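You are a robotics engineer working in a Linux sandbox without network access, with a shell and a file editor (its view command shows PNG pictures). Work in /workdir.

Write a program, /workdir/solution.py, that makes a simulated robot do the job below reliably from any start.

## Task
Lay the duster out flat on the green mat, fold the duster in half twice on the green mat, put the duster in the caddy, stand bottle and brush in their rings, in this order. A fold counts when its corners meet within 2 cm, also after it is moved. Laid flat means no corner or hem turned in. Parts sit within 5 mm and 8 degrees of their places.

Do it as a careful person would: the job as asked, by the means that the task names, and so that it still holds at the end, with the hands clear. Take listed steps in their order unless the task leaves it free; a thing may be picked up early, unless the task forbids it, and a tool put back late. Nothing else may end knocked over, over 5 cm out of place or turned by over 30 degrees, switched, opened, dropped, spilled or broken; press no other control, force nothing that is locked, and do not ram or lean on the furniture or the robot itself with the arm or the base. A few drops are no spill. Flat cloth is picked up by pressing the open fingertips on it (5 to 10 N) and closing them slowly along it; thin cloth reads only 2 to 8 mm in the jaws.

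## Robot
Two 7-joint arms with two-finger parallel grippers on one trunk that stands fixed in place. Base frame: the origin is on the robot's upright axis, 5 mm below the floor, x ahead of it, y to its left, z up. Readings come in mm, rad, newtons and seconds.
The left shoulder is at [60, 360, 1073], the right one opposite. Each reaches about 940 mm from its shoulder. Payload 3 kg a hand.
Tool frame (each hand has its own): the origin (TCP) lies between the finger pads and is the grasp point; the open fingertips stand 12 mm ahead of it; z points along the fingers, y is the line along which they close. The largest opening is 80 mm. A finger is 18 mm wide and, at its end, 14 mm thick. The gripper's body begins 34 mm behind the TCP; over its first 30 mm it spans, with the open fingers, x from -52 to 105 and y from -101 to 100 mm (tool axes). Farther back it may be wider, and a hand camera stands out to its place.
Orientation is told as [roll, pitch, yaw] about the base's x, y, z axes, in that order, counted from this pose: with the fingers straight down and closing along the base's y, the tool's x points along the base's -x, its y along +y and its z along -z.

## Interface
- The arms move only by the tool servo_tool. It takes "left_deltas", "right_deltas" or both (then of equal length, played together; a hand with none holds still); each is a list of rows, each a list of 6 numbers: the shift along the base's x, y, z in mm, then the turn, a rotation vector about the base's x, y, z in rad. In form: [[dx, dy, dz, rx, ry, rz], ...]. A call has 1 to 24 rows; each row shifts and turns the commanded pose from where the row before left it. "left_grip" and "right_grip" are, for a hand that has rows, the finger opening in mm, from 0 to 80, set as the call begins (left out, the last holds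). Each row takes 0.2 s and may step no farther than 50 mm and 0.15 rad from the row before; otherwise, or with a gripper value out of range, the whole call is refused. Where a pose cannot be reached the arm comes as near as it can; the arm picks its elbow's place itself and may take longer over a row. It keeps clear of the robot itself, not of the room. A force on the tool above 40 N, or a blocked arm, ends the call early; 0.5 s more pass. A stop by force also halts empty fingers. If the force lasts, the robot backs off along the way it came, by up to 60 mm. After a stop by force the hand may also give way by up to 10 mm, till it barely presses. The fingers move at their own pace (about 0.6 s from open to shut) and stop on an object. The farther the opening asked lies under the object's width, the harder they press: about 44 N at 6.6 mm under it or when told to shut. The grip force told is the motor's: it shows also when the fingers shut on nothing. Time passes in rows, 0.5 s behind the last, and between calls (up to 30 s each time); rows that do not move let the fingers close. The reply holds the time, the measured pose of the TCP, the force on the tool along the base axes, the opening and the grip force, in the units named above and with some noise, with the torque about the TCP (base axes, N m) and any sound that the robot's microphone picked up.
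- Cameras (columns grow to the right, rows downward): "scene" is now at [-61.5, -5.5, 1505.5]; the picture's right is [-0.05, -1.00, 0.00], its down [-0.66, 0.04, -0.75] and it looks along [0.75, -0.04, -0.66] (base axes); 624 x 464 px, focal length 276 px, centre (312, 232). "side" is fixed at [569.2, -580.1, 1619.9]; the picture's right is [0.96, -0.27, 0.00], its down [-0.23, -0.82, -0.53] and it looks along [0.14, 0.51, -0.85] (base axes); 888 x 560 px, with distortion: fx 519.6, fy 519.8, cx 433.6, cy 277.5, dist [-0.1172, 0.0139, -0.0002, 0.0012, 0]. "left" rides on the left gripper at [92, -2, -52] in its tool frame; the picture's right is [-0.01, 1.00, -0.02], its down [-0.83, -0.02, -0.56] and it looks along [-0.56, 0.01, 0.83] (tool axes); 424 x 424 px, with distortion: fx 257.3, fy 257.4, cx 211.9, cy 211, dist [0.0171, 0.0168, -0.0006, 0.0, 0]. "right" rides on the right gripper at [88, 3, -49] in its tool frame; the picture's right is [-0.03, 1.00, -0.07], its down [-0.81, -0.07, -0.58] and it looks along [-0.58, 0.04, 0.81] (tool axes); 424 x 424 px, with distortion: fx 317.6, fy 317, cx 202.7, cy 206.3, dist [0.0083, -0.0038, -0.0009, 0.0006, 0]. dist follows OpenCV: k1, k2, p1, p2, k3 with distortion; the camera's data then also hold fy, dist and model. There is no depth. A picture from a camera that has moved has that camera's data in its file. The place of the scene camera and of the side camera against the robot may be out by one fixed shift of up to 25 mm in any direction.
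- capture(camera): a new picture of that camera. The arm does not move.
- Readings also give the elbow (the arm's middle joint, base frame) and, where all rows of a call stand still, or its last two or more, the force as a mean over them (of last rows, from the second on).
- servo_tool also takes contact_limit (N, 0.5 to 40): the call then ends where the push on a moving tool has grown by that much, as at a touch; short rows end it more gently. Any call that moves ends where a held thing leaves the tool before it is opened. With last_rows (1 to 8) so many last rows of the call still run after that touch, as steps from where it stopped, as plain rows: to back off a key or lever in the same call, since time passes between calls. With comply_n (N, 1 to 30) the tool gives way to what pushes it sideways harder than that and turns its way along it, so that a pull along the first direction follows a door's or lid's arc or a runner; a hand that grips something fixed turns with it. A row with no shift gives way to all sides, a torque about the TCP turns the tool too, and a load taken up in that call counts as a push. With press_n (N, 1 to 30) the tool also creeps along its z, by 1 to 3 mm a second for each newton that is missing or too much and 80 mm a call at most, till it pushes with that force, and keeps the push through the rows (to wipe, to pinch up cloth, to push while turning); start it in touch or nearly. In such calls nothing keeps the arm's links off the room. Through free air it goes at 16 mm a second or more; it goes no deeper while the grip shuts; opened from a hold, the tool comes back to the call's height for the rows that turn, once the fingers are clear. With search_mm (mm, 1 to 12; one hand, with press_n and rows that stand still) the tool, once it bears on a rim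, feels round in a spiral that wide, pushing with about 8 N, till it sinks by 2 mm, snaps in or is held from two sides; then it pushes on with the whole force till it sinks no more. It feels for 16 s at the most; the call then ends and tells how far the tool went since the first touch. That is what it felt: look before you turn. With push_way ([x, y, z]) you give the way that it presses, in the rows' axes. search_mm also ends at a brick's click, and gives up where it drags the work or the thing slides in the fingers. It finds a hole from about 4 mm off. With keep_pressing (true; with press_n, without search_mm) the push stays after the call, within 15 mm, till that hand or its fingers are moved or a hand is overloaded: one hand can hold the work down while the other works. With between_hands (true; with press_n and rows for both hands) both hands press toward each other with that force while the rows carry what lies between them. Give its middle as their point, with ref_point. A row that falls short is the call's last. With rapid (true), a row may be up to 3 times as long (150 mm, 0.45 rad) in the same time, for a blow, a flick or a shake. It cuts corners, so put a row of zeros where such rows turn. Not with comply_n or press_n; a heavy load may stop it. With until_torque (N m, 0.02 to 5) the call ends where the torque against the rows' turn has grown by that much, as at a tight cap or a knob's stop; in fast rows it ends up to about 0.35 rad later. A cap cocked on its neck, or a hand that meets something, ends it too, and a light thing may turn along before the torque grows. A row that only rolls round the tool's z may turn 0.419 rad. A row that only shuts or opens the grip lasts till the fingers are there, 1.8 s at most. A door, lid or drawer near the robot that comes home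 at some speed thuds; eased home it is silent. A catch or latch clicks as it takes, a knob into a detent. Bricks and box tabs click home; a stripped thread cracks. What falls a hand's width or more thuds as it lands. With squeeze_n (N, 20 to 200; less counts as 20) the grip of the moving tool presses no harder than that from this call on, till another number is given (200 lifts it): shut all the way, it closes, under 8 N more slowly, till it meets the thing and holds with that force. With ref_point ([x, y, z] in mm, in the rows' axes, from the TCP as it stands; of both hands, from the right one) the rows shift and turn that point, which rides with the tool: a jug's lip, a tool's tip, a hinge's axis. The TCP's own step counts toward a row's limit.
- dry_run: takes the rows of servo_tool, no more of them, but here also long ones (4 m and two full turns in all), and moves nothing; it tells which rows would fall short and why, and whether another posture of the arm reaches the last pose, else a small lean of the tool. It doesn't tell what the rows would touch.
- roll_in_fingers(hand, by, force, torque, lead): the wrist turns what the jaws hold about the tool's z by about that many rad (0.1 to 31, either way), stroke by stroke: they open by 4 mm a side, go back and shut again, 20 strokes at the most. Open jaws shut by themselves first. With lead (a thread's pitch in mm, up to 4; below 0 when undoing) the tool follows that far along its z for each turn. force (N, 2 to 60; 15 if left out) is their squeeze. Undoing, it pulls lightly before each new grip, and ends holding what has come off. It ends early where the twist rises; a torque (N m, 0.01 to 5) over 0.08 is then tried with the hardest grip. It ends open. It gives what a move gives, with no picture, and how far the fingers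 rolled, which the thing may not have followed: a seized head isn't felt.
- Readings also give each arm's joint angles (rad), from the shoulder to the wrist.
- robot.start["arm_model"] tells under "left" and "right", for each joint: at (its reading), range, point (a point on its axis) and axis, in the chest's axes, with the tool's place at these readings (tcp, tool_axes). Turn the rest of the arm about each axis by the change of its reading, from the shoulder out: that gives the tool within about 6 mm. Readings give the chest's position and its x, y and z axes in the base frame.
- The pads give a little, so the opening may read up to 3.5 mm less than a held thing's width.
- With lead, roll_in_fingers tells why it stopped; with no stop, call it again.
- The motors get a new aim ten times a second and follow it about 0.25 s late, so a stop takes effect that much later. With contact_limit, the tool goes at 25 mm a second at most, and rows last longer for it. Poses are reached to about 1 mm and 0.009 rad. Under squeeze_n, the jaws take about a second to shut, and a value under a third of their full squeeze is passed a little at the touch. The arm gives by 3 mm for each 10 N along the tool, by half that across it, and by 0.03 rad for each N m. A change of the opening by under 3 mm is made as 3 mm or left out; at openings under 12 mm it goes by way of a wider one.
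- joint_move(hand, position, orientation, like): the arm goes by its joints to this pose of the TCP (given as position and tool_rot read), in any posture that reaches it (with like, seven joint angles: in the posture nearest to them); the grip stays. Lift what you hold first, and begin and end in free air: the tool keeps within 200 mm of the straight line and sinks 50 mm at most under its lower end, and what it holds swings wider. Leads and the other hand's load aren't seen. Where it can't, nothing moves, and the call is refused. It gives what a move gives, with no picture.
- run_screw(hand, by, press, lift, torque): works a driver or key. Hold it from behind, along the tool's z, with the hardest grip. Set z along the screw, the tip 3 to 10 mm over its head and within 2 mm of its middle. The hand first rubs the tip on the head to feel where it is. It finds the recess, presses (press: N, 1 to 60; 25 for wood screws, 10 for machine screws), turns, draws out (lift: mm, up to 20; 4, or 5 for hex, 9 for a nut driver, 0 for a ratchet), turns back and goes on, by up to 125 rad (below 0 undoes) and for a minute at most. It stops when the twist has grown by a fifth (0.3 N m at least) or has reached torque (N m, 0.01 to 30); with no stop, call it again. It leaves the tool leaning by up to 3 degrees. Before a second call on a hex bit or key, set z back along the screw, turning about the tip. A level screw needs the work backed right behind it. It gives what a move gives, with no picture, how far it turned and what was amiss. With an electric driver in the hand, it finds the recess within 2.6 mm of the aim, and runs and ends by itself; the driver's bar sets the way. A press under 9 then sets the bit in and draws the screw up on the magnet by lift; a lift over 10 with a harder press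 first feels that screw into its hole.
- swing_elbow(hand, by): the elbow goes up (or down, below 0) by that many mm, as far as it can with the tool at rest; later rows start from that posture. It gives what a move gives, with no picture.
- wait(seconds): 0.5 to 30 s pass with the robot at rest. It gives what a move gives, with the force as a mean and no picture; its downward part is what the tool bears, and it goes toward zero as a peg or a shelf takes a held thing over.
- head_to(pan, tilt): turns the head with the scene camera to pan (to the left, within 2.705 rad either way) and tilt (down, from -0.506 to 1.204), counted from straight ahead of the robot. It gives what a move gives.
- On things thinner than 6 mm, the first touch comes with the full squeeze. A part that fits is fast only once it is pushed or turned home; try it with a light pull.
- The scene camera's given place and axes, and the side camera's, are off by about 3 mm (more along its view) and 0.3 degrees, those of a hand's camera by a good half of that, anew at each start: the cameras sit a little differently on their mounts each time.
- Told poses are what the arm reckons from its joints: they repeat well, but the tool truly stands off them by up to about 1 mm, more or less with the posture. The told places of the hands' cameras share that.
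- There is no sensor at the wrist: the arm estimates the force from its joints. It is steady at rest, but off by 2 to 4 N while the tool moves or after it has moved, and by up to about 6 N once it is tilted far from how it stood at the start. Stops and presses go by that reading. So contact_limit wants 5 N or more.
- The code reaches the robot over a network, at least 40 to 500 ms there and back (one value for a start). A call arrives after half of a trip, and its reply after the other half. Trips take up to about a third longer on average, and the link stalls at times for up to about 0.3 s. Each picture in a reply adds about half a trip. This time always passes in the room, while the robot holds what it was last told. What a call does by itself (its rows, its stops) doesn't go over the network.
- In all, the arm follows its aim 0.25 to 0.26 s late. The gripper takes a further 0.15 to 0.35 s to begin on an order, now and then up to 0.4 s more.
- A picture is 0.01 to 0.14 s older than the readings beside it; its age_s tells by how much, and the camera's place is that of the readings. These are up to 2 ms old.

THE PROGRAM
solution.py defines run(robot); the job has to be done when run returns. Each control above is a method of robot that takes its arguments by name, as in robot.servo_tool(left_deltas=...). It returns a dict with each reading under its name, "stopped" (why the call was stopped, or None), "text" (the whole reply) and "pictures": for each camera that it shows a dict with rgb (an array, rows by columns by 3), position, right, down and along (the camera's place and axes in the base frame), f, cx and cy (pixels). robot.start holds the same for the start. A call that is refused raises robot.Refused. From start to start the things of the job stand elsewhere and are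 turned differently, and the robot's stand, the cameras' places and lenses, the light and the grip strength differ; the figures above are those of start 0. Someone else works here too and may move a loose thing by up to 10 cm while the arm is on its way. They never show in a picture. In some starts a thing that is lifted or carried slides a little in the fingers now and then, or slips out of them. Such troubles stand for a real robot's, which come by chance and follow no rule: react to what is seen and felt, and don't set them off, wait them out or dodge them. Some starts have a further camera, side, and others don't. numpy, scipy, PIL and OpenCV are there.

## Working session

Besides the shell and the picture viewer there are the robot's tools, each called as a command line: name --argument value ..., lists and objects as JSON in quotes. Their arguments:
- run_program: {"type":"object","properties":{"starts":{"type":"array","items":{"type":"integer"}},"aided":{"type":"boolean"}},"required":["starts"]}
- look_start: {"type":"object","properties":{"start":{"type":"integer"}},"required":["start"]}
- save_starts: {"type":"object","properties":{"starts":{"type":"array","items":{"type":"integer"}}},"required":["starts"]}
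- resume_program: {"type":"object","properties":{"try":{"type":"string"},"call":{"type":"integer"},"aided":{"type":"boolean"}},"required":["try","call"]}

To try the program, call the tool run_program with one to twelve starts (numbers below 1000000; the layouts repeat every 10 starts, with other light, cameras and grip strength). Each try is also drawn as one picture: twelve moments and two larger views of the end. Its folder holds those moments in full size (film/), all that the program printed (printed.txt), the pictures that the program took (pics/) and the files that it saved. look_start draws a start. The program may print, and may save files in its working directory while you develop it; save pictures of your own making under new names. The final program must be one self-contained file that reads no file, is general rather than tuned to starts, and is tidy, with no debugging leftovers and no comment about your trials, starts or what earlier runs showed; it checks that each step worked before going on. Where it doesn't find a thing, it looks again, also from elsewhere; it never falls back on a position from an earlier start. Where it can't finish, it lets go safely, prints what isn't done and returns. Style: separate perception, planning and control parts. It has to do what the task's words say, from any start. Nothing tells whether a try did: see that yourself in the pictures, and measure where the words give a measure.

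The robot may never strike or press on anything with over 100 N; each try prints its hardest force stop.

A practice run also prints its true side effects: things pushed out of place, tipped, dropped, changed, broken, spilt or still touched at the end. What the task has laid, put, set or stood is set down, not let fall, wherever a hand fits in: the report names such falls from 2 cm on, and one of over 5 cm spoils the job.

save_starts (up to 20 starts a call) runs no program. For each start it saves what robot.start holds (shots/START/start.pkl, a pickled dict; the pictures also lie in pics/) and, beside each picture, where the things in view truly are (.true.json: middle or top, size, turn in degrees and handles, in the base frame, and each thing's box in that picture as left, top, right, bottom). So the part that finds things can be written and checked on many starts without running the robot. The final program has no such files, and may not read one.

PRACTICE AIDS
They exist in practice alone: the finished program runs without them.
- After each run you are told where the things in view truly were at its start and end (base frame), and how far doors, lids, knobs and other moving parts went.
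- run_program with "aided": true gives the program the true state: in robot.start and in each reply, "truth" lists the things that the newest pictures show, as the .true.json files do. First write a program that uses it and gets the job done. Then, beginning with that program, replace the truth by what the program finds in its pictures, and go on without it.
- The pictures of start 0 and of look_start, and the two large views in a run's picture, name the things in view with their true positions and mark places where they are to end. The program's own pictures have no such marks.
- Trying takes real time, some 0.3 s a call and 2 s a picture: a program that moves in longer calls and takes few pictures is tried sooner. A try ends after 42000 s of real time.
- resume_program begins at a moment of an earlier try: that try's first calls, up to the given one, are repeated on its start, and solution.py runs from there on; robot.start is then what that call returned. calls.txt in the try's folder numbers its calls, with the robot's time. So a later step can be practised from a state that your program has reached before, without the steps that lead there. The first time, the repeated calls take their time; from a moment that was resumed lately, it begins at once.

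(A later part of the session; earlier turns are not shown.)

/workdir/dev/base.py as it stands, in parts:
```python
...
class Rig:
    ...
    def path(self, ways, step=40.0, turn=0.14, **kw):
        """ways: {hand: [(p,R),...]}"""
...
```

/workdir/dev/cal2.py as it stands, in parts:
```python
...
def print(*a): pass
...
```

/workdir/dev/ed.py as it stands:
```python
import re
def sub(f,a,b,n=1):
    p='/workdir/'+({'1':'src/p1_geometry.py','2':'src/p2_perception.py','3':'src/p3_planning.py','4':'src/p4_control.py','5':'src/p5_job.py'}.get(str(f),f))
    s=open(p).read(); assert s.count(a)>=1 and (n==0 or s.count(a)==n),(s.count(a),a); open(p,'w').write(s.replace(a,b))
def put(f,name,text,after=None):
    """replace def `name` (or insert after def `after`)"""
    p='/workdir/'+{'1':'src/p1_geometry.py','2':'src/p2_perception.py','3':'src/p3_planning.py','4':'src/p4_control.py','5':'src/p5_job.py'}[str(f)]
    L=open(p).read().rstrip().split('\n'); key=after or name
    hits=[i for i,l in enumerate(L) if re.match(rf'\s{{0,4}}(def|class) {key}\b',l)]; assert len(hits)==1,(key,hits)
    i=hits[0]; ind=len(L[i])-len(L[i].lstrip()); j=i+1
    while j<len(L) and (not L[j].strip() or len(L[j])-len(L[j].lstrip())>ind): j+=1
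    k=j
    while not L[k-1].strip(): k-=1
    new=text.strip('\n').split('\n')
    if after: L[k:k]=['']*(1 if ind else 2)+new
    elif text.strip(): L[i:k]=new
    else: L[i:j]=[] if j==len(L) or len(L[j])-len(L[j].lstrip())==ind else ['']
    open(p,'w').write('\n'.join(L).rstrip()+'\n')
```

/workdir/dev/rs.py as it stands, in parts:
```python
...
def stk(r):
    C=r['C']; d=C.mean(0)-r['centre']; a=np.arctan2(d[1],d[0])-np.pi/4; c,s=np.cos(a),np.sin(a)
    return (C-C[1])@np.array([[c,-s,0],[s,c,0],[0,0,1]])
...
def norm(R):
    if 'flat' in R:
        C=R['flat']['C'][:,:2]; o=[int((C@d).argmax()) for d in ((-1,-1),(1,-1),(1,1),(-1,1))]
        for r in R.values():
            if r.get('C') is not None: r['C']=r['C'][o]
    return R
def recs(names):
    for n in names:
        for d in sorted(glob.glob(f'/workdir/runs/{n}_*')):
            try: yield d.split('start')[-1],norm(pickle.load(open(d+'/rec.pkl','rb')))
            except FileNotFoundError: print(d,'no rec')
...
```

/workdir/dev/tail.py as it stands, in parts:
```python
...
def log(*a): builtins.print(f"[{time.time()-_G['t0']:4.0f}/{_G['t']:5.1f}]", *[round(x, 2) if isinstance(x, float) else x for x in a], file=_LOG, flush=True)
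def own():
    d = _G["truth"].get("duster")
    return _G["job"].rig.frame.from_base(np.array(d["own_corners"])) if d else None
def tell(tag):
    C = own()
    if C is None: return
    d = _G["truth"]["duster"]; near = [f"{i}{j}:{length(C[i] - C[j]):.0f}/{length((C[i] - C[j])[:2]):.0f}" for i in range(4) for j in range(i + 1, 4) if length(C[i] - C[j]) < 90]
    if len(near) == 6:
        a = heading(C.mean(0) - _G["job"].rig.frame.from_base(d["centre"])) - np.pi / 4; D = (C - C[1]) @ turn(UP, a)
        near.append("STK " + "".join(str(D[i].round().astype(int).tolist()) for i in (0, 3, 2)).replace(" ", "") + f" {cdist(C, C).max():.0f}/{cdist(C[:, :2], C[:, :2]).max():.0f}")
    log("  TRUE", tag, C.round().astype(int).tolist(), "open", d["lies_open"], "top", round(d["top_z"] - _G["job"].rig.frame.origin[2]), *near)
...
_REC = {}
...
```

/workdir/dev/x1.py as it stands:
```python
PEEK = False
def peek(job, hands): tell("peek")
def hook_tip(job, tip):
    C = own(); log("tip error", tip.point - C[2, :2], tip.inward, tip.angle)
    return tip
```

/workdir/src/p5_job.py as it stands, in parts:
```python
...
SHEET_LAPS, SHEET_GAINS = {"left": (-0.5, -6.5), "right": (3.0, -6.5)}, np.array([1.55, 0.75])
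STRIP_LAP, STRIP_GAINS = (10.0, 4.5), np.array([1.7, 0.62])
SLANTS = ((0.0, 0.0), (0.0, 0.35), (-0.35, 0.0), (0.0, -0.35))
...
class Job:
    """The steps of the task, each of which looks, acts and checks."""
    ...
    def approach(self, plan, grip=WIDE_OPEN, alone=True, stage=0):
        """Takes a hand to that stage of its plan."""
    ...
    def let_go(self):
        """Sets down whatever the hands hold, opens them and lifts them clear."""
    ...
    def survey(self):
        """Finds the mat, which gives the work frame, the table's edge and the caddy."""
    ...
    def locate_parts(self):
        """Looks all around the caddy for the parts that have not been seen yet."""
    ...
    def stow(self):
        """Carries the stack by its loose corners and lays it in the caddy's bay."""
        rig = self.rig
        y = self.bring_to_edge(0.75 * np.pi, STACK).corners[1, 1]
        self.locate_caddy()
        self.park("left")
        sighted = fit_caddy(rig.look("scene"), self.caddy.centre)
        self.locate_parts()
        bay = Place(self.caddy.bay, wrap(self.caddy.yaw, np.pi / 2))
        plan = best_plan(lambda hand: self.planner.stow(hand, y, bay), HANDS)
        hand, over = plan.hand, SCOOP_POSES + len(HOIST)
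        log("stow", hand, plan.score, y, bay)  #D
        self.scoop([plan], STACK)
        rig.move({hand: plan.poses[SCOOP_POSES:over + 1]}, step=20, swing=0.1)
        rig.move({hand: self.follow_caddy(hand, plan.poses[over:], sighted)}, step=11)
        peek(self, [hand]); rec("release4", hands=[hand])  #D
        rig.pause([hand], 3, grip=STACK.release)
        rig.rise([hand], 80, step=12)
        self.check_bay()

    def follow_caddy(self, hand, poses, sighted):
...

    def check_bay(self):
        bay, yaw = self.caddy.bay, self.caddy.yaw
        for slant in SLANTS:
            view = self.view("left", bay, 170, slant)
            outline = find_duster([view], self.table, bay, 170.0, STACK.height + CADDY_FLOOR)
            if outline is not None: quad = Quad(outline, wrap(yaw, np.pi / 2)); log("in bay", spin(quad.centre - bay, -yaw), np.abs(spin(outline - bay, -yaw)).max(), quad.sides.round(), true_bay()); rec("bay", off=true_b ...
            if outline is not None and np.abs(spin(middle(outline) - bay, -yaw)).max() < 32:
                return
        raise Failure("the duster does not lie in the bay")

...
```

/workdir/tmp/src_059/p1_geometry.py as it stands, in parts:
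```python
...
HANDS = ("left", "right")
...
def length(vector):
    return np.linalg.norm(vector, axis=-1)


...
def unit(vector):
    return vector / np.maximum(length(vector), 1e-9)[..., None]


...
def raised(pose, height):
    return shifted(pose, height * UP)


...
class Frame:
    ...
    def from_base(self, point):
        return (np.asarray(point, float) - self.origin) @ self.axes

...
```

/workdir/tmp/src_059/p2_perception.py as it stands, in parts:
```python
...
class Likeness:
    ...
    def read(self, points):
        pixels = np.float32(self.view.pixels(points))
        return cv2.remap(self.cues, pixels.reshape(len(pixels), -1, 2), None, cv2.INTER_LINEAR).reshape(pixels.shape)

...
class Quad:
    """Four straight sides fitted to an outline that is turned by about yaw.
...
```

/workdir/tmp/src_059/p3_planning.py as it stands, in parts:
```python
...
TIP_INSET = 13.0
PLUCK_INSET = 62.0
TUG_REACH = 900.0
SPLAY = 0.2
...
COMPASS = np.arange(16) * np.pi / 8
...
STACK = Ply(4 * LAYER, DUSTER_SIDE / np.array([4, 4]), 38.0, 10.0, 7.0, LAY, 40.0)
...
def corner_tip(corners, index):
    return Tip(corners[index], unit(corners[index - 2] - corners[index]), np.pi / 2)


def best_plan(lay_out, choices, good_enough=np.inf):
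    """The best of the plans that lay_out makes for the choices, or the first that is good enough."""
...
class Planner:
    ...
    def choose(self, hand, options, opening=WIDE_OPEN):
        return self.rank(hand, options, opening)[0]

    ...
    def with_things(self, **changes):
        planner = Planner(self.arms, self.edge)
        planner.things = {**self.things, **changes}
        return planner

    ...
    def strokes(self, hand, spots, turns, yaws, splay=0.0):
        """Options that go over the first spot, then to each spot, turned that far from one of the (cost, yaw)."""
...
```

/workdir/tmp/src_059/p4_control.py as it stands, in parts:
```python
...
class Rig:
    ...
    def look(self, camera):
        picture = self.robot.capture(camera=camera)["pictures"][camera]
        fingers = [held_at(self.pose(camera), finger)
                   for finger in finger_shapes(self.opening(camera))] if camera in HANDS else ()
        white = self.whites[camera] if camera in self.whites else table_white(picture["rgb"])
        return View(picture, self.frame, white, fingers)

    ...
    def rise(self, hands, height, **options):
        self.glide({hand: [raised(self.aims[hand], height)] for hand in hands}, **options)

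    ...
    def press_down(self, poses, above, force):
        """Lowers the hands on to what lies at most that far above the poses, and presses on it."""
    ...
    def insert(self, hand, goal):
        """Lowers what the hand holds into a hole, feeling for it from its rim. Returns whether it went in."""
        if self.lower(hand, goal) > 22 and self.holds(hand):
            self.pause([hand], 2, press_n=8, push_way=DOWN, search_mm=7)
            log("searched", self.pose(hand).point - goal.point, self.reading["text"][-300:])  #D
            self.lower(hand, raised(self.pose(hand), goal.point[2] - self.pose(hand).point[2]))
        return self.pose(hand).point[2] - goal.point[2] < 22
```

run_program --starts '[210,211,212,213,214,215,216,217,218,219]'

```text
start 210: the program ran to its end; ended at 757 s after 326 calls; force stops 1, the hardest at 40 N; side effects: none; picture: runs/059_start210/film.png
truly, at the start (base frame, mm): duster middle [757.0, -393.0, 763.0], its own corners [[747.0, -414.0, 747.0], [868.0, -434.0, 748.0], [732.0, -291.0, 749.0], [609.0, -460.0, 749.0]], 36% lying open; green mat top [772.0, -140.0, 745.0], turned -85.0 degrees; caddy top [666.0, 158.0, 749.0], turned -84.0 degrees; caddy middle [706.0, 162.0, 765.0], turned -84.0 degrees; shelf cleaner bottle middle [794.0, 369.0, 816.0], turned -98.0 degrees; round shelf brush middle [667.0, 312.0, 793.0], turned -75.0 degrees
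truly, at the end (base frame, mm): duster middle [666.0, 157.0, 762.0], its own corners [[601.0, 75.0, 758.0], [602.0, 76.0, 752.0], [612.0, 81.0, 769.0], [599.0, 81.0, 766.0]], 23% lying open; green mat top [772.0, -140.0, 745.0], turned -85.0 degrees; caddy top [666.0, 158.0, 749.0], turned -84.0 degrees; caddy middle [706.0, 162.0, 765.0], turned -84.0 degrees; shelf cleaner bottle middle [804.0, 224.0, 820.0], turned -109.0 degrees; round shelf brush middle [812.0, 123.0, 797.0], turned -82.0 degrees
truly, parts that move: ceiling light switch turns from -7 (shut) to 7 (open) degrees: 7 at the start, 7 to 7 on the way, 7 at the end; shelf light switch turns from -7 (shut) to 7 (open) degrees: 7 at the start, 7 to 7 on the way, 7 at the end

start 211: the program ran to its end; ended at 812 s after 315 calls; force stops 0; side effects: none; picture: runs/059_start211/film.png
truly, at the start (base frame, mm): duster middle [824.0, -272.0, 763.0], its own corners [[815.0, -294.0, 745.0], [937.0, -311.0, 745.0], [765.0, -173.0, 747.0], [689.0, -323.0, 748.0]], 32% lying open; green mat top [754.0, 8.0, 742.0], turned -80.0 degrees; caddy top [721.0, 304.0, 746.0], turned -60.0 degrees; caddy middle [755.0, 324.0, 762.0], turned -60.0 degrees; shelf cleaner bottle middle [732.0, 488.0, 813.0], turned -61.0 degrees; round shelf brush middle [619.0, 444.0, 790.0], turned -88.0 degrees
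truly, at the end (base frame, mm): duster middle [724.0, 311.0, 759.0], its own corners [[699.0, 205.0, 755.0], [705.0, 209.0, 749.0], [703.0, 216.0, 767.0], [700.0, 208.0, 764.0]], 24% lying open; green mat top [754.0, 8.0, 742.0], turned -80.0 degrees; caddy top [721.0, 304.0, 746.0], turned -60.0 degrees; caddy middle [755.0, 324.0, 762.0], turned -60.0 degrees; shelf cleaner bottle middle [820.0, 419.0, 817.0], turned -90.0 degrees; round shelf brush middle [870.0, 332.0, 794.0], turned -84.0 degrees
truly, parts that move: ceiling light switch turns from -7 (shut) to 7 (open) degrees: 7 at the start, 7 to 7 on the way, 7 at the end

start 212: the program ran to its end; ended at 692 s after 316 calls; force stops 0; side effects: none; picture: runs/059_start212/film.png
truly, at the start (base frame, mm): duster middle [795.0, -375.0, 764.0], its own corners [[777.0, -391.0, 747.0], [872.0, -480.0, 748.0], [825.0, -267.0, 749.0], [646.0, -338.0, 750.0]], 34% lying open; green mat top [766.0, -156.0, 745.0], turned -94.0 degrees; caddy top [714.0, 167.0, 749.0], turned -95.0 degrees; caddy middle [754.0, 163.0, 765.0], turned -95.0 degrees; shelf cleaner bottle middle [860.0, 314.0, 816.0], turned -81.0 degrees; round shelf brush middle [728.0, 339.0, 793.0], turned -88.0 degrees
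truly, at the end (base frame, mm): duster middle [714.0, 161.0, 761.0], its own corners [[630.0, 96.0, 759.0], [635.0, 93.0, 752.0], [641.0, 99.0, 770.0], [631.0, 96.0, 766.0]], 25% lying open; green mat top [766.0, -156.0, 745.0], turned -94.0 degrees; caddy top [714.0, 167.0, 749.0], turned -95.0 degrees; caddy middle [754.0, 163.0, 765.0], turned -95.0 degrees; shelf cleaner bottle middle [861.0, 203.0, 820.0], turned -89.0 degrees; round shelf brush middle [852.0, 102.0, 797.0], turned -107.0 degrees; shelf light switch middle [598.0, -751.0, 1148.0], turned to 7.0 degrees (shut -7.0, open 7.0); ceiling light switch middle [625.0, -753.0, 1148.0], turned to 7.0 degrees (shut -7.0, open 7.0)
truly, parts that move: shelf light switch turns from -7 (shut) to 7 (open) degrees: 7 at the start, 7 to 7 on the way, 7 at the end; ceiling light switch turns from -7 (shut) to 7 (open) degrees: 7 at the start, 7 to 7 on the way, 7 at the end

start 213: the program ran to its end; ended at 578 s after 259 calls; force stops 0; side effects: none; picture: runs/059_start213/film.png
truly, at the start (base frame, mm): duster middle [597.0, -685.0, 766.0], its own corners [[579.0, -695.0, 751.0], [664.0, -781.0, 749.0], [639.0, -544.0, 752.0], [443.0, -654.0, 751.0]], 34% lying open; green mat top [666.0, -400.0, 747.0], turned -98.0 degrees; caddy top [678.0, -126.0, 751.0], turned -76.0 degrees; caddy middle [716.0, -116.0, 767.0], turned -76.0 degrees; shelf cleaner bottle middle [786.0, 93.0, 818.0], turned -71.0 degrees; round shelf brush middle [681.0, 102.0, 795.0], turned -79.0 degrees
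truly, at the end (base frame, mm): duster middle [679.0, -133.0, 764.0], its own corners [[618.0, -218.0, 761.0], [624.0, -222.0, 754.0], [630.0, -222.0, 771.0], [618.0, -225.0, 768.0]], 26% lying open; green mat top [666.0, -400.0, 747.0], turned -98.0 degrees; caddy top [678.0, -126.0, 751.0], turned -76.0 degrees; caddy middle [716.0, -116.0, 767.0], turned -76.0 degrees; shelf cleaner bottle middle [804.0, -44.0, 822.0], turned -79.0 degrees; round shelf brush middle [828.0, -140.0, 799.0], turned -96.0 degrees

start 214: the program ran to its end; ended at 648 s after 304 calls; force stops 0; side effects: none; picture: runs/059_start214/film.png
truly, at the start (base frame, mm): duster middle [687.0, -403.0, 756.0], its own corners [[671.0, -418.0, 742.0], [751.0, -511.0, 742.0], [724.0, -240.0, 744.0], [542.0, -360.0, 743.0]], 42% lying open; green mat top [748.0, -194.0, 739.0], turned -96.0 degrees; caddy top [718.0, 86.0, 743.0], turned -72.0 degrees; caddy middle [756.0, 99.0, 759.0], turned -72.0 degrees; shelf cleaner bottle middle [854.0, 301.0, 810.0], turned -112.0 degrees; round shelf brush middle [746.0, 310.0, 787.0], turned -135.0 degrees
truly, at the end (base frame, mm): duster middle [719.0, 88.0, 755.0], its own corners [[667.0, -1.0, 751.0], [674.0, -2.0, 746.0], [672.0, -3.0, 763.0], [668.0, -10.0, 759.0]], 25% lying open; green mat top [748.0, -194.0, 739.0], turned -96.0 degrees; caddy top [718.0, 86.0, 743.0], turned -72.0 degrees; caddy middle [756.0, 99.0, 759.0], turned -72.0 degrees; shelf cleaner bottle middle [838.0, 177.0, 814.0], turned -120.0 degrees; round shelf brush middle [869.0, 81.0, 791.0], turned -121.0 degrees; shelf light switch middle [558.0, -782.0, 1142.0], turned to 7.0 degrees (shut -7.0, open 7.0); ceiling light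 switch middle [584.0, -785.0, 1142.0], turned to 7.0 degrees (shut -7.0, open 7.0)
truly, parts that move: shelf light switch turns from -7 (shut) to 7 (open) degrees: 7 at the start, 7 to 7 on the way, 7 at the end; ceiling light switch turns from -7 (shut) to 7 (open) degrees: 7 at the start, 7 to 7 on the way, 7 at the end

start 215: the program ran to its end; ended at 941 s after 374 calls; force stops 0; side effects: none; picture: runs/059_start215/film.png
truly, at the start (base frame, mm): duster middle [831.0, -393.0, 756.0], its own corners [[811.0, -406.0, 739.0], [896.0, -488.0, 739.0], [844.0, -273.0, 741.0], [685.0, -360.0, 741.0]], 33% lying open; green mat top [770.0, -208.0, 736.0], turned -89.0 degrees; caddy top [757.0, 81.0, 740.0], turned -79.0 degrees; caddy middle [796.0, 88.0, 756.0], turned -79.0 degrees; shelf cleaner bottle middle [813.0, 277.0, 807.0], turned -110.0 degrees; round shelf brush middle [689.0, 265.0, 784.0], turned -75.0 degrees
truly, at the end (base frame, mm): duster middle [756.0, 83.0, 753.0], its own corners [[694.0, 5.0, 749.0], [698.0, -7.0, 743.0], [701.0, -3.0, 760.0], [690.0, -1.0, 757.0]], 25% lying open; green mat top [770.0, -208.0, 736.0], turned -89.0 degrees; caddy top [757.0, 81.0, 740.0], turned -79.0 degrees; caddy middle [796.0, 88.0, 756.0], turned -79.0 degrees; shelf cleaner bottle middle [887.0, 158.0, 811.0], turned -113.0 degrees; round shelf brush middle [907.0, 57.0, 788.0], turned -75.0 degrees

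start 216: the program ran to its end; ended at 782 s after 329 calls; force stops 0; side effects: none; picture: runs/059_start216/film.png
truly, at the start (base frame, mm): duster middle [766.0, -407.0, 751.0], its own corners [[746.0, -419.0, 734.0], [843.0, -494.0, 734.0], [769.0, -278.0, 735.0], [605.0, -402.0, 736.0]], 34% lying open; green mat top [775.0, -153.0, 731.0], turned -90.0 degrees; caddy top [710.0, 172.0, 735.0], turned -90.0 degrees; caddy middle [750.0, 172.0, 751.0], turned -90.0 degrees; shelf cleaner bottle middle [845.0, 347.0, 802.0], turned -115.0 degrees; round shelf brush middle [703.0, 339.0, 779.0], turned -67.0 degrees
truly, at the end (base frame, mm): duster middle [708.0, 171.0, 749.0], its own corners [[630.0, 99.0, 744.0], [631.0, 100.0, 738.0], [641.0, 102.0, 757.0], [638.0, 98.0, 752.0]], 23% lying open; green mat top [775.0, -153.0, 731.0], turned -90.0 degrees; caddy top [710.0, 172.0, 735.0], turned -90.0 degrees; caddy middle [750.0, 172.0, 751.0], turned -90.0 degrees; shelf cleaner bottle middle [853.0, 221.0, 806.0], turned -124.0 degrees; round shelf brush middle [853.0, 120.0, 783.0], turned -85.0 degrees
truly, parts that move: shelf light switch turns from -7 (shut) to 7 (open) degrees: 7 at the start, 7 to 7 on the way, 7 at the end; ceiling light switch turns from -7 (shut) to 7 (open) degrees: 7 at the start, 7 to 7 on the way, 7 at the end

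start 217: the program ran to its end; ended at 486 s after 232 calls; force stops 0; side effects: none; picture: runs/059_start217/film.png
truly, at the start (base frame, mm): duster middle [817.0, -388.0, 759.0], its own corners [[807.0, -412.0, 742.0], [927.0, -447.0, 742.0], [790.0, -278.0, 744.0], [664.0, -430.0, 744.0]], 35% lying open; green mat top [762.0, -110.0, 740.0], turned -84.0 degrees; caddy top [655.0, 175.0, 743.0], turned -81.0 degrees; caddy middle [694.0, 181.0, 759.0], turned -81.0 degrees; shelf cleaner bottle middle [783.0, 353.0, 810.0], turned -99.0 degrees; round shelf brush middle [634.0, 378.0, 787.0], turned -112.0 degrees
truly, at the end (base frame, mm): duster middle [649.0, 175.0, 757.0], its own corners [[577.0, 91.0, 755.0], [584.0, 93.0, 746.0], [591.0, 92.0, 764.0], [579.0, 94.0, 763.0]], 25% lying open; green mat top [762.0, -110.0, 740.0], turned -84.0 degrees; caddy top [655.0, 175.0, 743.0], turned -81.0 degrees; caddy middle [694.0, 181.0, 759.0], turned -81.0 degrees; shelf cleaner bottle middle [787.0, 246.0, 814.0], turned -107.0 degrees; round shelf brush middle [803.0, 146.0, 791.0], turned -124.0 degrees

start 218: the program ran to its end; ended at 557 s after 253 calls; force stops 0; side effects: none; picture: runs/059_start218/film.png
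truly, at the start (base frame, mm): duster middle [813.0, -329.0, 762.0], its own corners [[803.0, -354.0, 745.0], [920.0, -368.0, 745.0], [783.0, -219.0, 746.0], [662.0, -387.0, 747.0]], 35% lying open; green mat top [752.0, -72.0, 742.0], turned -85.0 degrees; caddy top [723.0, 235.0, 746.0], turned -83.0 degrees; caddy middle [763.0, 240.0, 762.0], turned -83.0 degrees; shelf cleaner bottle middle [771.0, 434.0, 813.0], turned -61.0 degrees; round shelf brush middle [642.0, 387.0, 790.0], turned -78.0 degrees
truly, at the end (base frame, mm): duster middle [721.0, 235.0, 760.0], its own corners [[647.0, 156.0, 761.0], [660.0, 152.0, 749.0], [653.0, 156.0, 772.0], [648.0, 155.0, 767.0]], 25% lying open; green mat top [752.0, -72.0, 742.0], turned -85.0 degrees; caddy top [723.0, 235.0, 746.0], turned -83.0 degrees; caddy middle [763.0, 240.0, 762.0], turned -83.0 degrees; shelf cleaner bottle middle [859.0, 302.0, 817.0], turned -71.0 degrees; round shelf brush middle [871.0, 203.0, 794.0], turned -94.0 degrees
truly, parts that move: shelf light switch turns from -7 (shut) to 7 (open) degrees: 7 at the start, 7 to 7 on the way, 7 at the end

start 219: the program ran to its end; ended at 529 s after 243 calls; force stops 0; side effects: none; picture: runs/059_start219/film.png
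truly, at the start (base frame, mm): duster middle [689.0, -484.0, 767.0], its own corners [[679.0, -502.0, 752.0], [801.0, -534.0, 752.0], [644.0, -389.0, 752.0], [542.0, -527.0, 754.0]], 34% lying open; green mat top [719.0, -251.0, 749.0], turned -100.0 degrees; caddy top [740.0, 66.0, 753.0], turned -107.0 degrees; caddy middle [778.0, 54.0, 769.0], turned -107.0 degrees; shelf cleaner bottle middle [866.0, 224.0, 820.0], turned -104.0 degrees; round shelf brush middle [769.0, 231.0, 797.0], turned -86.0 degrees
truly, at the end (base frame, mm): duster middle [742.0, 66.0, 766.0], its own corners [[641.0, 23.0, 764.0], [653.0, 13.0, 756.0], [653.0, 23.0, 775.0], [649.0, 20.0, 771.0]], 26% lying open; green mat top [719.0, -251.0, 749.0], turned -100.0 degrees; caddy top [740.0, 66.0, 753.0], turned -107.0 degrees; caddy middle [778.0, 54.0, 769.0], turned -107.0 degrees; shelf cleaner bottle middle [892.0, 72.0, 824.0], turned -113.0 degrees; round shelf brush middle [861.0, -24.0, 801.0], turned -98.0 degrees; shelf light switch middle [492.0, -825.0, 1152.0], turned to 7.0 degrees (shut -7.0, open 7.0); ceiling light switch middle [519.0, -830.0, 1152.0], turned to 7.0 degrees (shut -7.0, open 7.0)
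truly, parts that move: shelf light switch turns from -7 (shut) to 7 (open) degrees: 7 at the start, 7 to 7 on the way, 7 at the end; ceiling light switch turns from -7 (shut) to 7 (open) degrees: 7 at the start, 7 to 7 on the way, 7 at the end
```

```bash
cd /workdir && cat > dev/ev.py <<'EOF'
import numpy as np
from scipy.spatial.distance import cdist
def ev(s,mid,C,top,cad,yaw,b,r):
    C=np.array(C,float).reshape(4,3); a=np.radians(yaw+90); R=np.array([[np.cos(a),-np.sin(a)],[np.sin(a),np.cos(a)]])
    o=[np.linalg.norm(np.array(p[:2])-cad[:2]-R@(103,k*50)) for p,k in ((b,1),(r,-1))]
    print(s,'gap level %.1f  3D %.1f'%(cdist(C[:,:2],C[:,:2]).max(),cdist(C,C).max()),'3D pairs 01,23,03,12',[round(float(np.linalg.norm(C[i]-C[j]))) for i,j in ((0,1),(2,3),(0,3),(1,2))],'duster off %.1f'%np.linalg.norm(np.subtract(mid,top)),'bottle %.1f brush %.1f'%tuple(o),'z',b[2]-cad[2],r[2]-cad[2])
EOF
python - <<'EOF'
exec(open('/workdir/dev/ev.py').read())
ev(210,(666,157),[601,75,758,602,76,752,612,81,769,599,81,766],(666,158),(706,162,765),-84,(804,224,820),(812,123,797))
ev(211,(724,311),[699,205,755,705,209,749,703,216,767,700,208,764],(721,304),(755,324,762),-60,(820,419,817),(870,332,794))
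ev(212,(714,161),[630,96,759,635,93,752,641,99,770,631,96,766],(714,167),(754,163,765),-95,(861,203,820),(852,102,797))
ev(213,(679,-133),[618,-218,761,624,-222,754,630,-222,771,618,-225,768],(678,-126),(716,-116,767),-76,(804,-44,822),(828,-140,799))
ev(214,(719,88),[667,-1,751,674,-2,746,672,-3,763,668,-10,759],(718,86),(756,99,759),-72,(838,177,814),(869,81,791))
ev(215,(756,83),[694,5,749,698,-7,743,701,-3,760,690,-1,757],(757,81),(796,88,756),-79,(887,158,811),(907,57,788))
ev(216,(708,171),[630,99,744,631,100,738,641,102,757,638,98,752],(710,172),(750,172,751),-90,(853,221,806),(853,120,783))
ev(217,(649,175),[577,91,755,584,93,746,591,92,764,579,94,763],(655,175),(694,181,759),-81,(787,246,814),(803,146,791))
ev(218,(721,235),[647,156,761,660,152,749,653,156,772,648,155,767],(723,235),(763,240,762),-83,(859,302,817),(871,203,794))
ev(219,(742,66),[641,23,764,653,13,756,653,23,775,649,20,771],(740,66),(778,54,769),-107,(892,72,824),(861,-24,801))
EOF
cat runs/059_*/printed.txt
```

```text
210 gap level 13.0  3D 20.3 3D pairs 01,23,03,12 [6, 13, 10, 20] duster off 1.0 bottle 1.7 brush 1.7 z 55 32
211 gap level 11.7  3D 19.4 3D pairs 01,23,03,12 [9, 9, 10, 19] duster off 7.6 bottle 0.8 brush 0.8 z 55 32
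212 gap level 11.4  3D 19.9 3D pairs 01,23,03,12 [9, 11, 7, 20] duster off 6.0 bottle 0.8 brush 2.2 z 55 32
213 gap level 12.6  3D 18.0 3D pairs 01,23,03,12 [10, 13, 10, 18] duster off 7.1 bottle 1.4 brush 0.4 z 55 32
214 gap level 10.0  3D 17.1 3D pairs 01,23,03,12 [9, 9, 12, 17] duster off 2.2 bottle 1.5 brush 2.3 z 55 32
215 gap level 12.6  3D 17.7 3D pairs 01,23,03,12 [14, 12, 11, 18] duster off 2.2 bottle 1.4 brush 1.6 z 55 32
216 gap level 11.4  3D 21.6 3D pairs 01,23,03,12 [6, 7, 11, 22] duster off 2.2 bottle 1.0 brush 2.0 z 55 32
217 gap level 14.0  3D 19.3 3D pairs 01,23,03,12 [12, 12, 9, 19] duster off 6.0 bottle 1.0 brush 1.8 z 55 32
218 gap level 13.6  3D 24.4 3D pairs 01,23,03,12 [18, 7, 6, 24] duster off 2.0 bottle 0.2 brush 0.3 z 55 32
219 gap level 15.6  3D 21.5 3D pairs 01,23,03,12 [18, 6, 11, 21] duster off 2.0 bottle 0.9 brush 0.9 z 55 32
```

View /workdir/runs/059_start215/film.png

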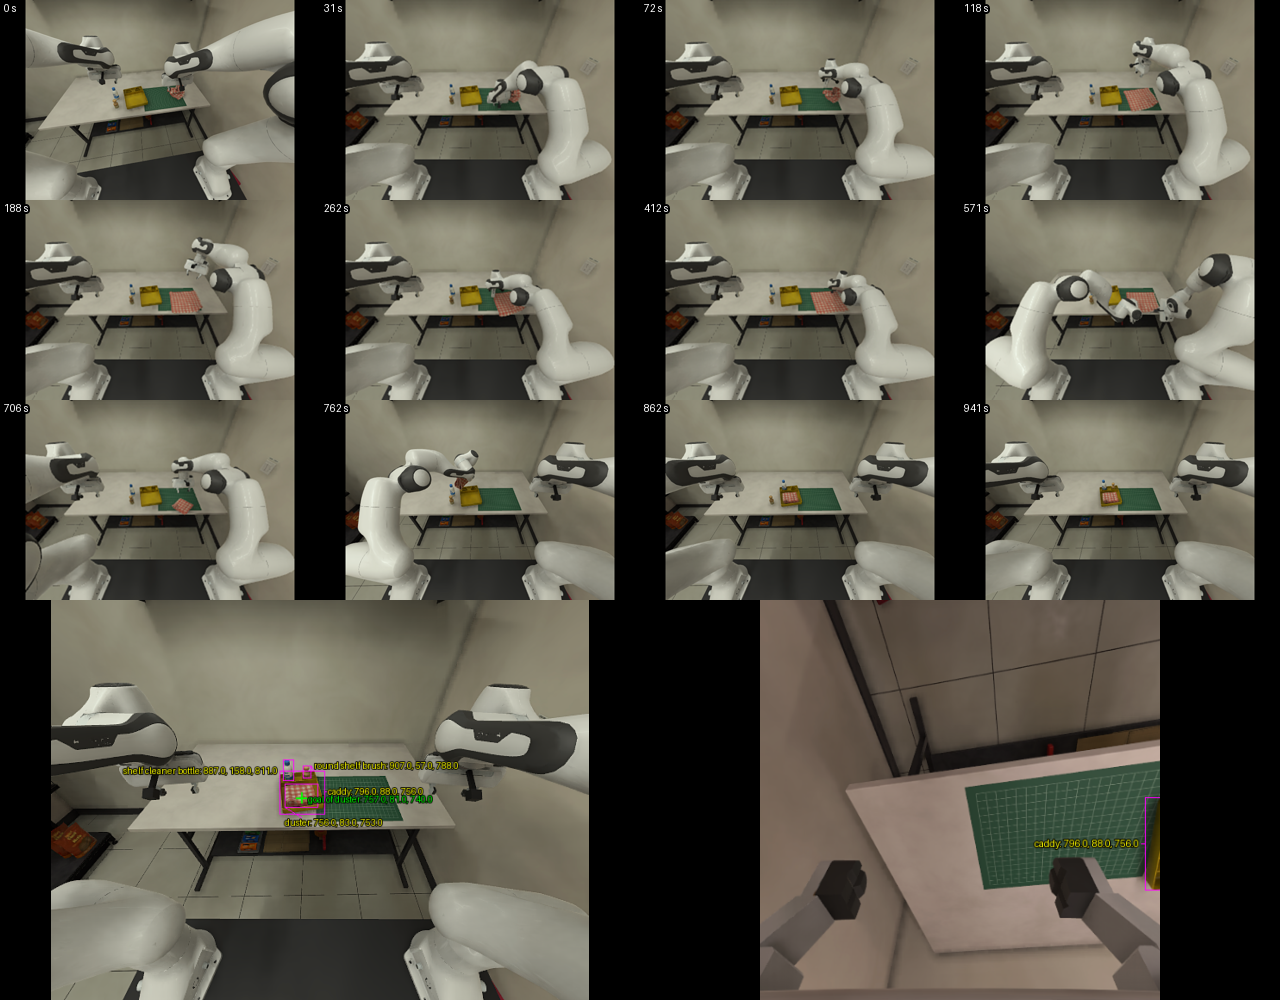

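```bash
cd /workdir && cat > dev/x11.py <<'EOF'
def _run(robot):
    job = Job(robot); job.survey(); job.locate_parts(); rig = job.rig
    job.check_bay(); tell("before")
    for inset, force in ((40, 8), (18, 8), (8, 8), (18, 16)):
        C = own(); mid = rig.frame.from_base(_G["truth"]["duster"]["centre"])[:2]; c = C[:, :2].mean(0)
        spot = c + inset * unit(mid - c)
        P = job.planner.with_things(caddy=job.planner.things["caddy"][:4])
        try: plan = best_plan(lambda hand: P.choose(hand, [(k, [raised(p, 16) for p in ps]) for k, ps in P.strokes(hand, [spot], [0], [(0, y) for y in COMPASS])], 0.0), HANDS)
        except Setback: log("no plan", inset); continue
        job.approach(plan, grip=0)
        rig.press_down({plan.hand: plan.poses[1]}, 25, force)
        rig.look(plan.hand); tell(f"pressed {inset} {force}")
        rig.rise([plan.hand], 80, step=10)
        rig.look(plan.hand); tell(f"after {inset} {force}")
    job.check_bay()
EOF
python dev/build.py dev/x1.py dev/x11.py; tail -1 runs/057_start185/calls.txt; tail -1 runs/057_start186/calls.txt
```

```text
1972 lines
154 381.5 s servo_tool
165 433.9 s servo_tool
```

resume_program --try "057_start185" --call 154 --aided true

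```text
start 185: the program ran to its end; ended at 491 s after 58 calls; force stops 0; side effects: none; picture: runs/060_start185/film.png
truly, at the start (base frame, mm): duster middle [831.0, -393.0, 756.0], its own corners [[811.0, -406.0, 739.0], [896.0, -488.0, 739.0], [844.0, -273.0, 741.0], [685.0, -360.0, 741.0]], 33% lying open; green mat top [770.0, -208.0, 736.0], turned -89.0 degrees; caddy top [757.0, 81.0, 740.0], turned -79.0 degrees; caddy middle [796.0, 88.0, 756.0], turned -79.0 degrees; shelf cleaner bottle middle [813.0, 277.0, 807.0], turned -110.0 degrees; round shelf brush middle [689.0, 265.0, 784.0], turned -75.0 degrees
truly, at the end (base frame, mm): duster middle [753.0, 77.0, 754.0], its own corners [[686.0, -8.0, 753.0], [696.0, -13.0, 743.0], [699.0, -11.0, 762.0], [691.0, -8.0, 760.0]], 26% lying open; green mat top [770.0, -208.0, 736.0], turned -89.0 degrees; caddy top [757.0, 81.0, 740.0], turned -79.0 degrees; caddy middle [796.0, 88.0, 756.0], turned -79.0 degrees; shelf cleaner bottle middle [813.0, 277.0, 807.0], turned -110.0 degrees; round shelf brush middle [689.0, 265.0, 784.0], turned -75.0 degrees
truly, parts that move: ceiling light switch turns from -7 (shut) to 7 (open) degrees: 7 at the start, 7 to 7 on the way, 7 at the end; shelf light switch turns from -7 (shut) to 7 (open) degrees: 7 at the start, 7 to 7 on the way, 7 at the end
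```

resume_program --try "057_start186" --call 165 --aided true

```text
start 186: the program ran to its end; ended at 539 s after 55 calls; force stops 0; side effects: none; picture: runs/061_start186/film.png
truly, at the start (base frame, mm): duster middle [766.0, -407.0, 751.0], its own corners [[746.0, -419.0, 734.0], [843.0, -494.0, 734.0], [769.0, -278.0, 735.0], [605.0, -402.0, 736.0]], 34% lying open; green mat top [775.0, -153.0, 731.0], turned -90.0 degrees; caddy top [710.0, 172.0, 735.0], turned -90.0 degrees; caddy middle [750.0, 172.0, 751.0], turned -90.0 degrees; shelf cleaner bottle middle [845.0, 347.0, 802.0], turned -115.0 degrees; round shelf brush middle [703.0, 339.0, 779.0], turned -67.0 degrees
truly, at the end (base frame, mm): duster middle [712.0, 175.0, 749.0], its own corners [[632.0, 107.0, 747.0], [641.0, 100.0, 738.0], [635.0, 100.0, 756.0], [628.0, 105.0, 754.0]], 26% lying open; green mat top [775.0, -153.0, 731.0], turned -90.0 degrees; caddy top [710.0, 172.0, 735.0], turned -90.0 degrees; caddy middle [750.0, 172.0, 751.0], turned -90.0 degrees; shelf cleaner bottle middle [845.0, 347.0, 802.0], turned -115.0 degrees; round shelf brush middle [703.0, 339.0, 779.0], turned -67.0 degrees; shelf light switch middle [650.0, -758.0, 1134.0], turned to 7.0 degrees (shut -7.0, open 7.0)
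truly, parts that move: shelf light switch turns from -7 (shut) to 7 (open) degrees: 7 at the start, 7 to 7 on the way, 7 at the end; ceiling light switch turns from -7 (shut) to 7 (open) degrees: 7 at the start, 7 to 7 on the way, 7 at the end
```

```bash
cd /workdir && cp tmp/final_059.py solution.py; for d in runs/060* runs/061*; do echo $d; grep -v "TRUE v" $d/log.txt | sed 's/\[\[.*open/ open/; s/01:.*STK/STK/' | cut -c1-200 | tail -22; done; ls runs/060*/pics | tail -4
```

```text
runs/060_start185
[ 528/405.4] pressed 62 [27.3]
[ 532/409.4] touch 1.3
[ 533/410.8] table [-209.89781250759566, -210.50981967689683] [179. 209.]
[ 542/421.2] caddy [ 31.9 294.3] 0.17
[ 544/424.0] part bottle [(1.0, array([ 51.6, 483.4]))]
[ 544/424.0] part brush [(0.77, array([-72.5, 472.8]))]
[ 550/432.3] in bay [-1.8 -3.6] 84.81 [157. 160. 159. 158.] [-5.7 -3. ]
[ 550/432.3]   TRUE before  open 0.25 top 51 STK [9,-6,11][4,-4,17][-4,-3,22] 23/13
[ 565/441.4] pressed 25 [-1.7]
[ 567/441.4]   TRUE pressed 40 8  open 0.25 top 50 STK [9,-6,6][3,-5,13][-5,-4,16] 17/14
[ 574/444.4]   TRUE after 40 8  open 0.25 top 50 STK [9,-6,11][4,-4,17][-4,-2,21] 21/13
[ 592/458.7] pressed 25 [-3.1]
[ 593/458.7]   TRUE pressed 18 8  open 0.25 top 50 STK [9,-6,4][4,-4,7][-4,-3,9] 14/13
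[ 600/461.7]   TRUE after 18 8  open 0.26 top 51 STK [9,-6,10][4,-4,17][-3,-2,21] 21/13
[ 612/469.1] pressed 25 [-2.7]
[ 614/469.1]   TRUE pressed 8 8  open 0.25 top 50 STK [9,-6,3][3,-4,5][-5,-2,8] 15/14
[ 619/472.0]   TRUE after 8 8  open 0.26 top 51 STK [9,-6,10][4,-5,16][-3,-1,20] 20/13
[ 631/479.4] pressed 25 [-4.8]
[ 633/479.4]   TRUE pressed 18 16  open 0.25 top 50 STK [9,-6,3][4,-5,6][-4,-2,7] 15/14
[ 639/482.4]   TRUE after 18 16  open 0.26 top 50 STK [9,-7,10][4,-6,17][-3,-1,19] 19/13
[ 644/490.2] in bay [-1.  -3.8] 86.19 [157. 160. 159. 160.] [-4.7 -3.2]
[ 644/490.2] END calls 58
runs/061_start186
[ 697/459.9] pressed 62 [27.6]
[ 700/464.1] touch 1.6
[ 702/465.7] table [-208.6597826558337, -209.16626058996124] [179. 208.]
[ 711/477.4] caddy [-27.4 329.4] -0.01
[ 714/480.4] part bottle [(1.0, array([ 65.9, 504.4]))]
[ 714/480.4] part brush [(0.93, array([-76.7, 497.1]))]
[ 717/484.3] in bay [0.5 3.4] 86.02 [160. 160. 163. 157.] [2. 3.]
[ 717/484.3]   TRUE before  open 0.26 top 54 STK [8,-7,9][13,-4,16][5,-3,20] 21/14
[ 734/494.4] pressed 25 [-2.2]
[ 737/494.4]   TRUE pressed 40 8  open 0.26 top 54 STK [9,-7,4][13,-4,13][4,-4,16] 19/14
[ 745/498.0]   TRUE after 40 8  open 0.26 top 54 STK [9,-7,9][14,-4,16][6,-2,20] 22/15
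[ 755/506.4] pressed 25 [3.6]
[ 757/506.4]   TRUE pressed 18 8  open 0.26 top 54 STK [9,-7,3][14,-3,10][6,-2,14] 18/15
[ 763/509.9]   TRUE after 18 8  open 0.26 top 54 STK [9,-7,8][14,-4,16][6,-2,20] 22/15
[ 776/518.9] pressed 25 [-3.6]
[ 778/518.9]   TRUE pressed 8 8  open 0.26 top 53 STK [8,-7,1][14,-3,6][6,-1,8] 16/15
[ 786/522.4]   TRUE after 8 8  open 0.26 top 53 STK [9,-7,8][14,-4,15][6,-1,18] 21/15
[ 801/531.1] pressed 25 [-5.0]
[ 803/531.1]   TRUE pressed 18 16  open 0.26 top 53 STK [8,-7,2][14,-3,6][6,-1,8] 16/15
[ 812/534.5]   TRUE after 18 16  open 0.26 top 53 STK [9,-7,9][13,-4,16][6,0,18] 21/14
[ 814/537.8] in bay [1.  2.9] 85.03 [160. 161. 162. 157.] [2. 3.]
[ 814/537.8] END calls 55
250_right.json
250_right.png
254_left.json
254_left.png
```

```bash
cd /workdir && cat > tmp/zg.py <<'EOF'
import sys; sys.path.insert(0,'/workdir/dev')
from rs import *
T=[]
for s,r in recs(['047','049','050','051','052','053','056','057']+sys.argv[1:]):
    if 'bay' not in r: continue
    D=stk(r['bay']); 
    if cdist(D[:,:2],D[:,:2]).max()<22: T.append([*D[0],*D[3],*D[2],r['release4']['pose'][r['release4']['hands'][0]][0][2],stk(r['fold2'])[2,2]])
T=np.array(T); print(len(T),np.percentile(T[:,8],[5,25,50,75,95]))
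X=np.c_[np.ones(len(T)),T[:,[0,1,3,4,6,7]],T[:,9]-45,T[:,10]-18]; c=np.linalg.lstsq(X,T[:,8],rcond=None)[0]; np.set_printoptions(precision=2); print(c,(X@c-T[:,8]).std(),T[:,8].std())
EOF
python tmp/zg.py; sed -n '/def stroke(/,/rig.rise/p' src/p5_job.py
```

```text
60 [15.9 17.  18.  19.2 22. ]
[17.34  0.07  0.06  0.05  0.03 -0.04 -0.12 -0.06  0.73] 1.106641679793921 1.8781639970992952
    def stroke(self, plans, opening, above, force, step):
        rig = self.rig
        for plan in plans:
            self.approach(plan, grip=opening, alone=plan is plans[0])
        rig.press_down({plan.hand: plan.poses[1] for plan in plans}, above, force)
        paths = {plan.hand: [raised(pose, rig.pose(plan.hand).point[2] - plan.poses[1].point[2])
                             for pose in plan.poses[2:]] for plan in plans}
        rig.glide(paths, step=step, swing=0.1, press_n=force, push_way=DOWN)
        rig.rise(paths, 80)
```

```bash
cd /workdir && cat > tmp/e.py <<'EOF'
exec(open('dev/ed.py').read())
put(3,'','''
    def pat(self, tip):
        """Shut fingers press on the stack in the bay, just within that corner."""
        walls = self.with_things(caddy=self.things["caddy"][:-1])

        def lay_out(hand):
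            options = self.strokes(hand, [tip.point + PAT_INSET * tip.inward], [0.0], [(0.0, yaw) for yaw in COMPASS])
            return walls.choose(hand, [(cost, [raised(pose, STACK.height) for pose in poses])
                                       for cost, poses in options], 0.0)

        return best_plan(lay_out, HANDS, 0.9)
''',after='stow')
sub(3,"PLUCK_INSET = 62.0\n","PAT_INSET = 18.0\nPLUCK_INSET = 62.0\n")
sub(5,"        self.check_bay()\n","        self.pat_corners(self.check_bay(), plan.poses[-1].point[:2])\n        self.check_bay()  #D\n")
sub(5,"""    def check_bay(self):
""",'''    def check_bay(self):
        """Makes sure that the stack lies in the bay, and returns its outline."""
''')
sub(5,"""-yaw)).max() < 32:
                return
""","""-yaw)).max() < 32:
                return outline
""")
put(5,'','''
    def pat_corners(self, outline, near):
        """Presses the stack's loose corners, those near that point, down on each other if a hand has room for it."""
        _REC["unpatted"] = _REC["bay"]  #D
        corners = Quad(outline, self.caddy.yaw).corners
        try:
            plan = self.planner.pat(corner_tip(corners, length(corners - near).argmin()))
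            self.approach(plan, grip=0)
            for _ in range(2):
                self.rig.press_down({plan.hand: plan.poses[1]}, 25, 12)
                self.rig.rise([plan.hand], 70, step=10)
                self.rig.look(plan.hand); tell("pat"); log("pat", plan.hand, own() is not None and plan.poses[1].point[:2] - own()[:, :2].mean(0))  #D
        except Setback:
            log("SETBACK pat", traceback.format_exc().splitlines()[-1][20:90])  #D
            self.let_go()
''',after='check_bay')
sub(5,"STRIP_GAINS = (10.0, 4.5), np","STRIP_GAINS = (11.5, 7.5), np")
EOF
python tmp/e.py; python dev/build.py dev/x1.py
```

```text
1986 lines
```

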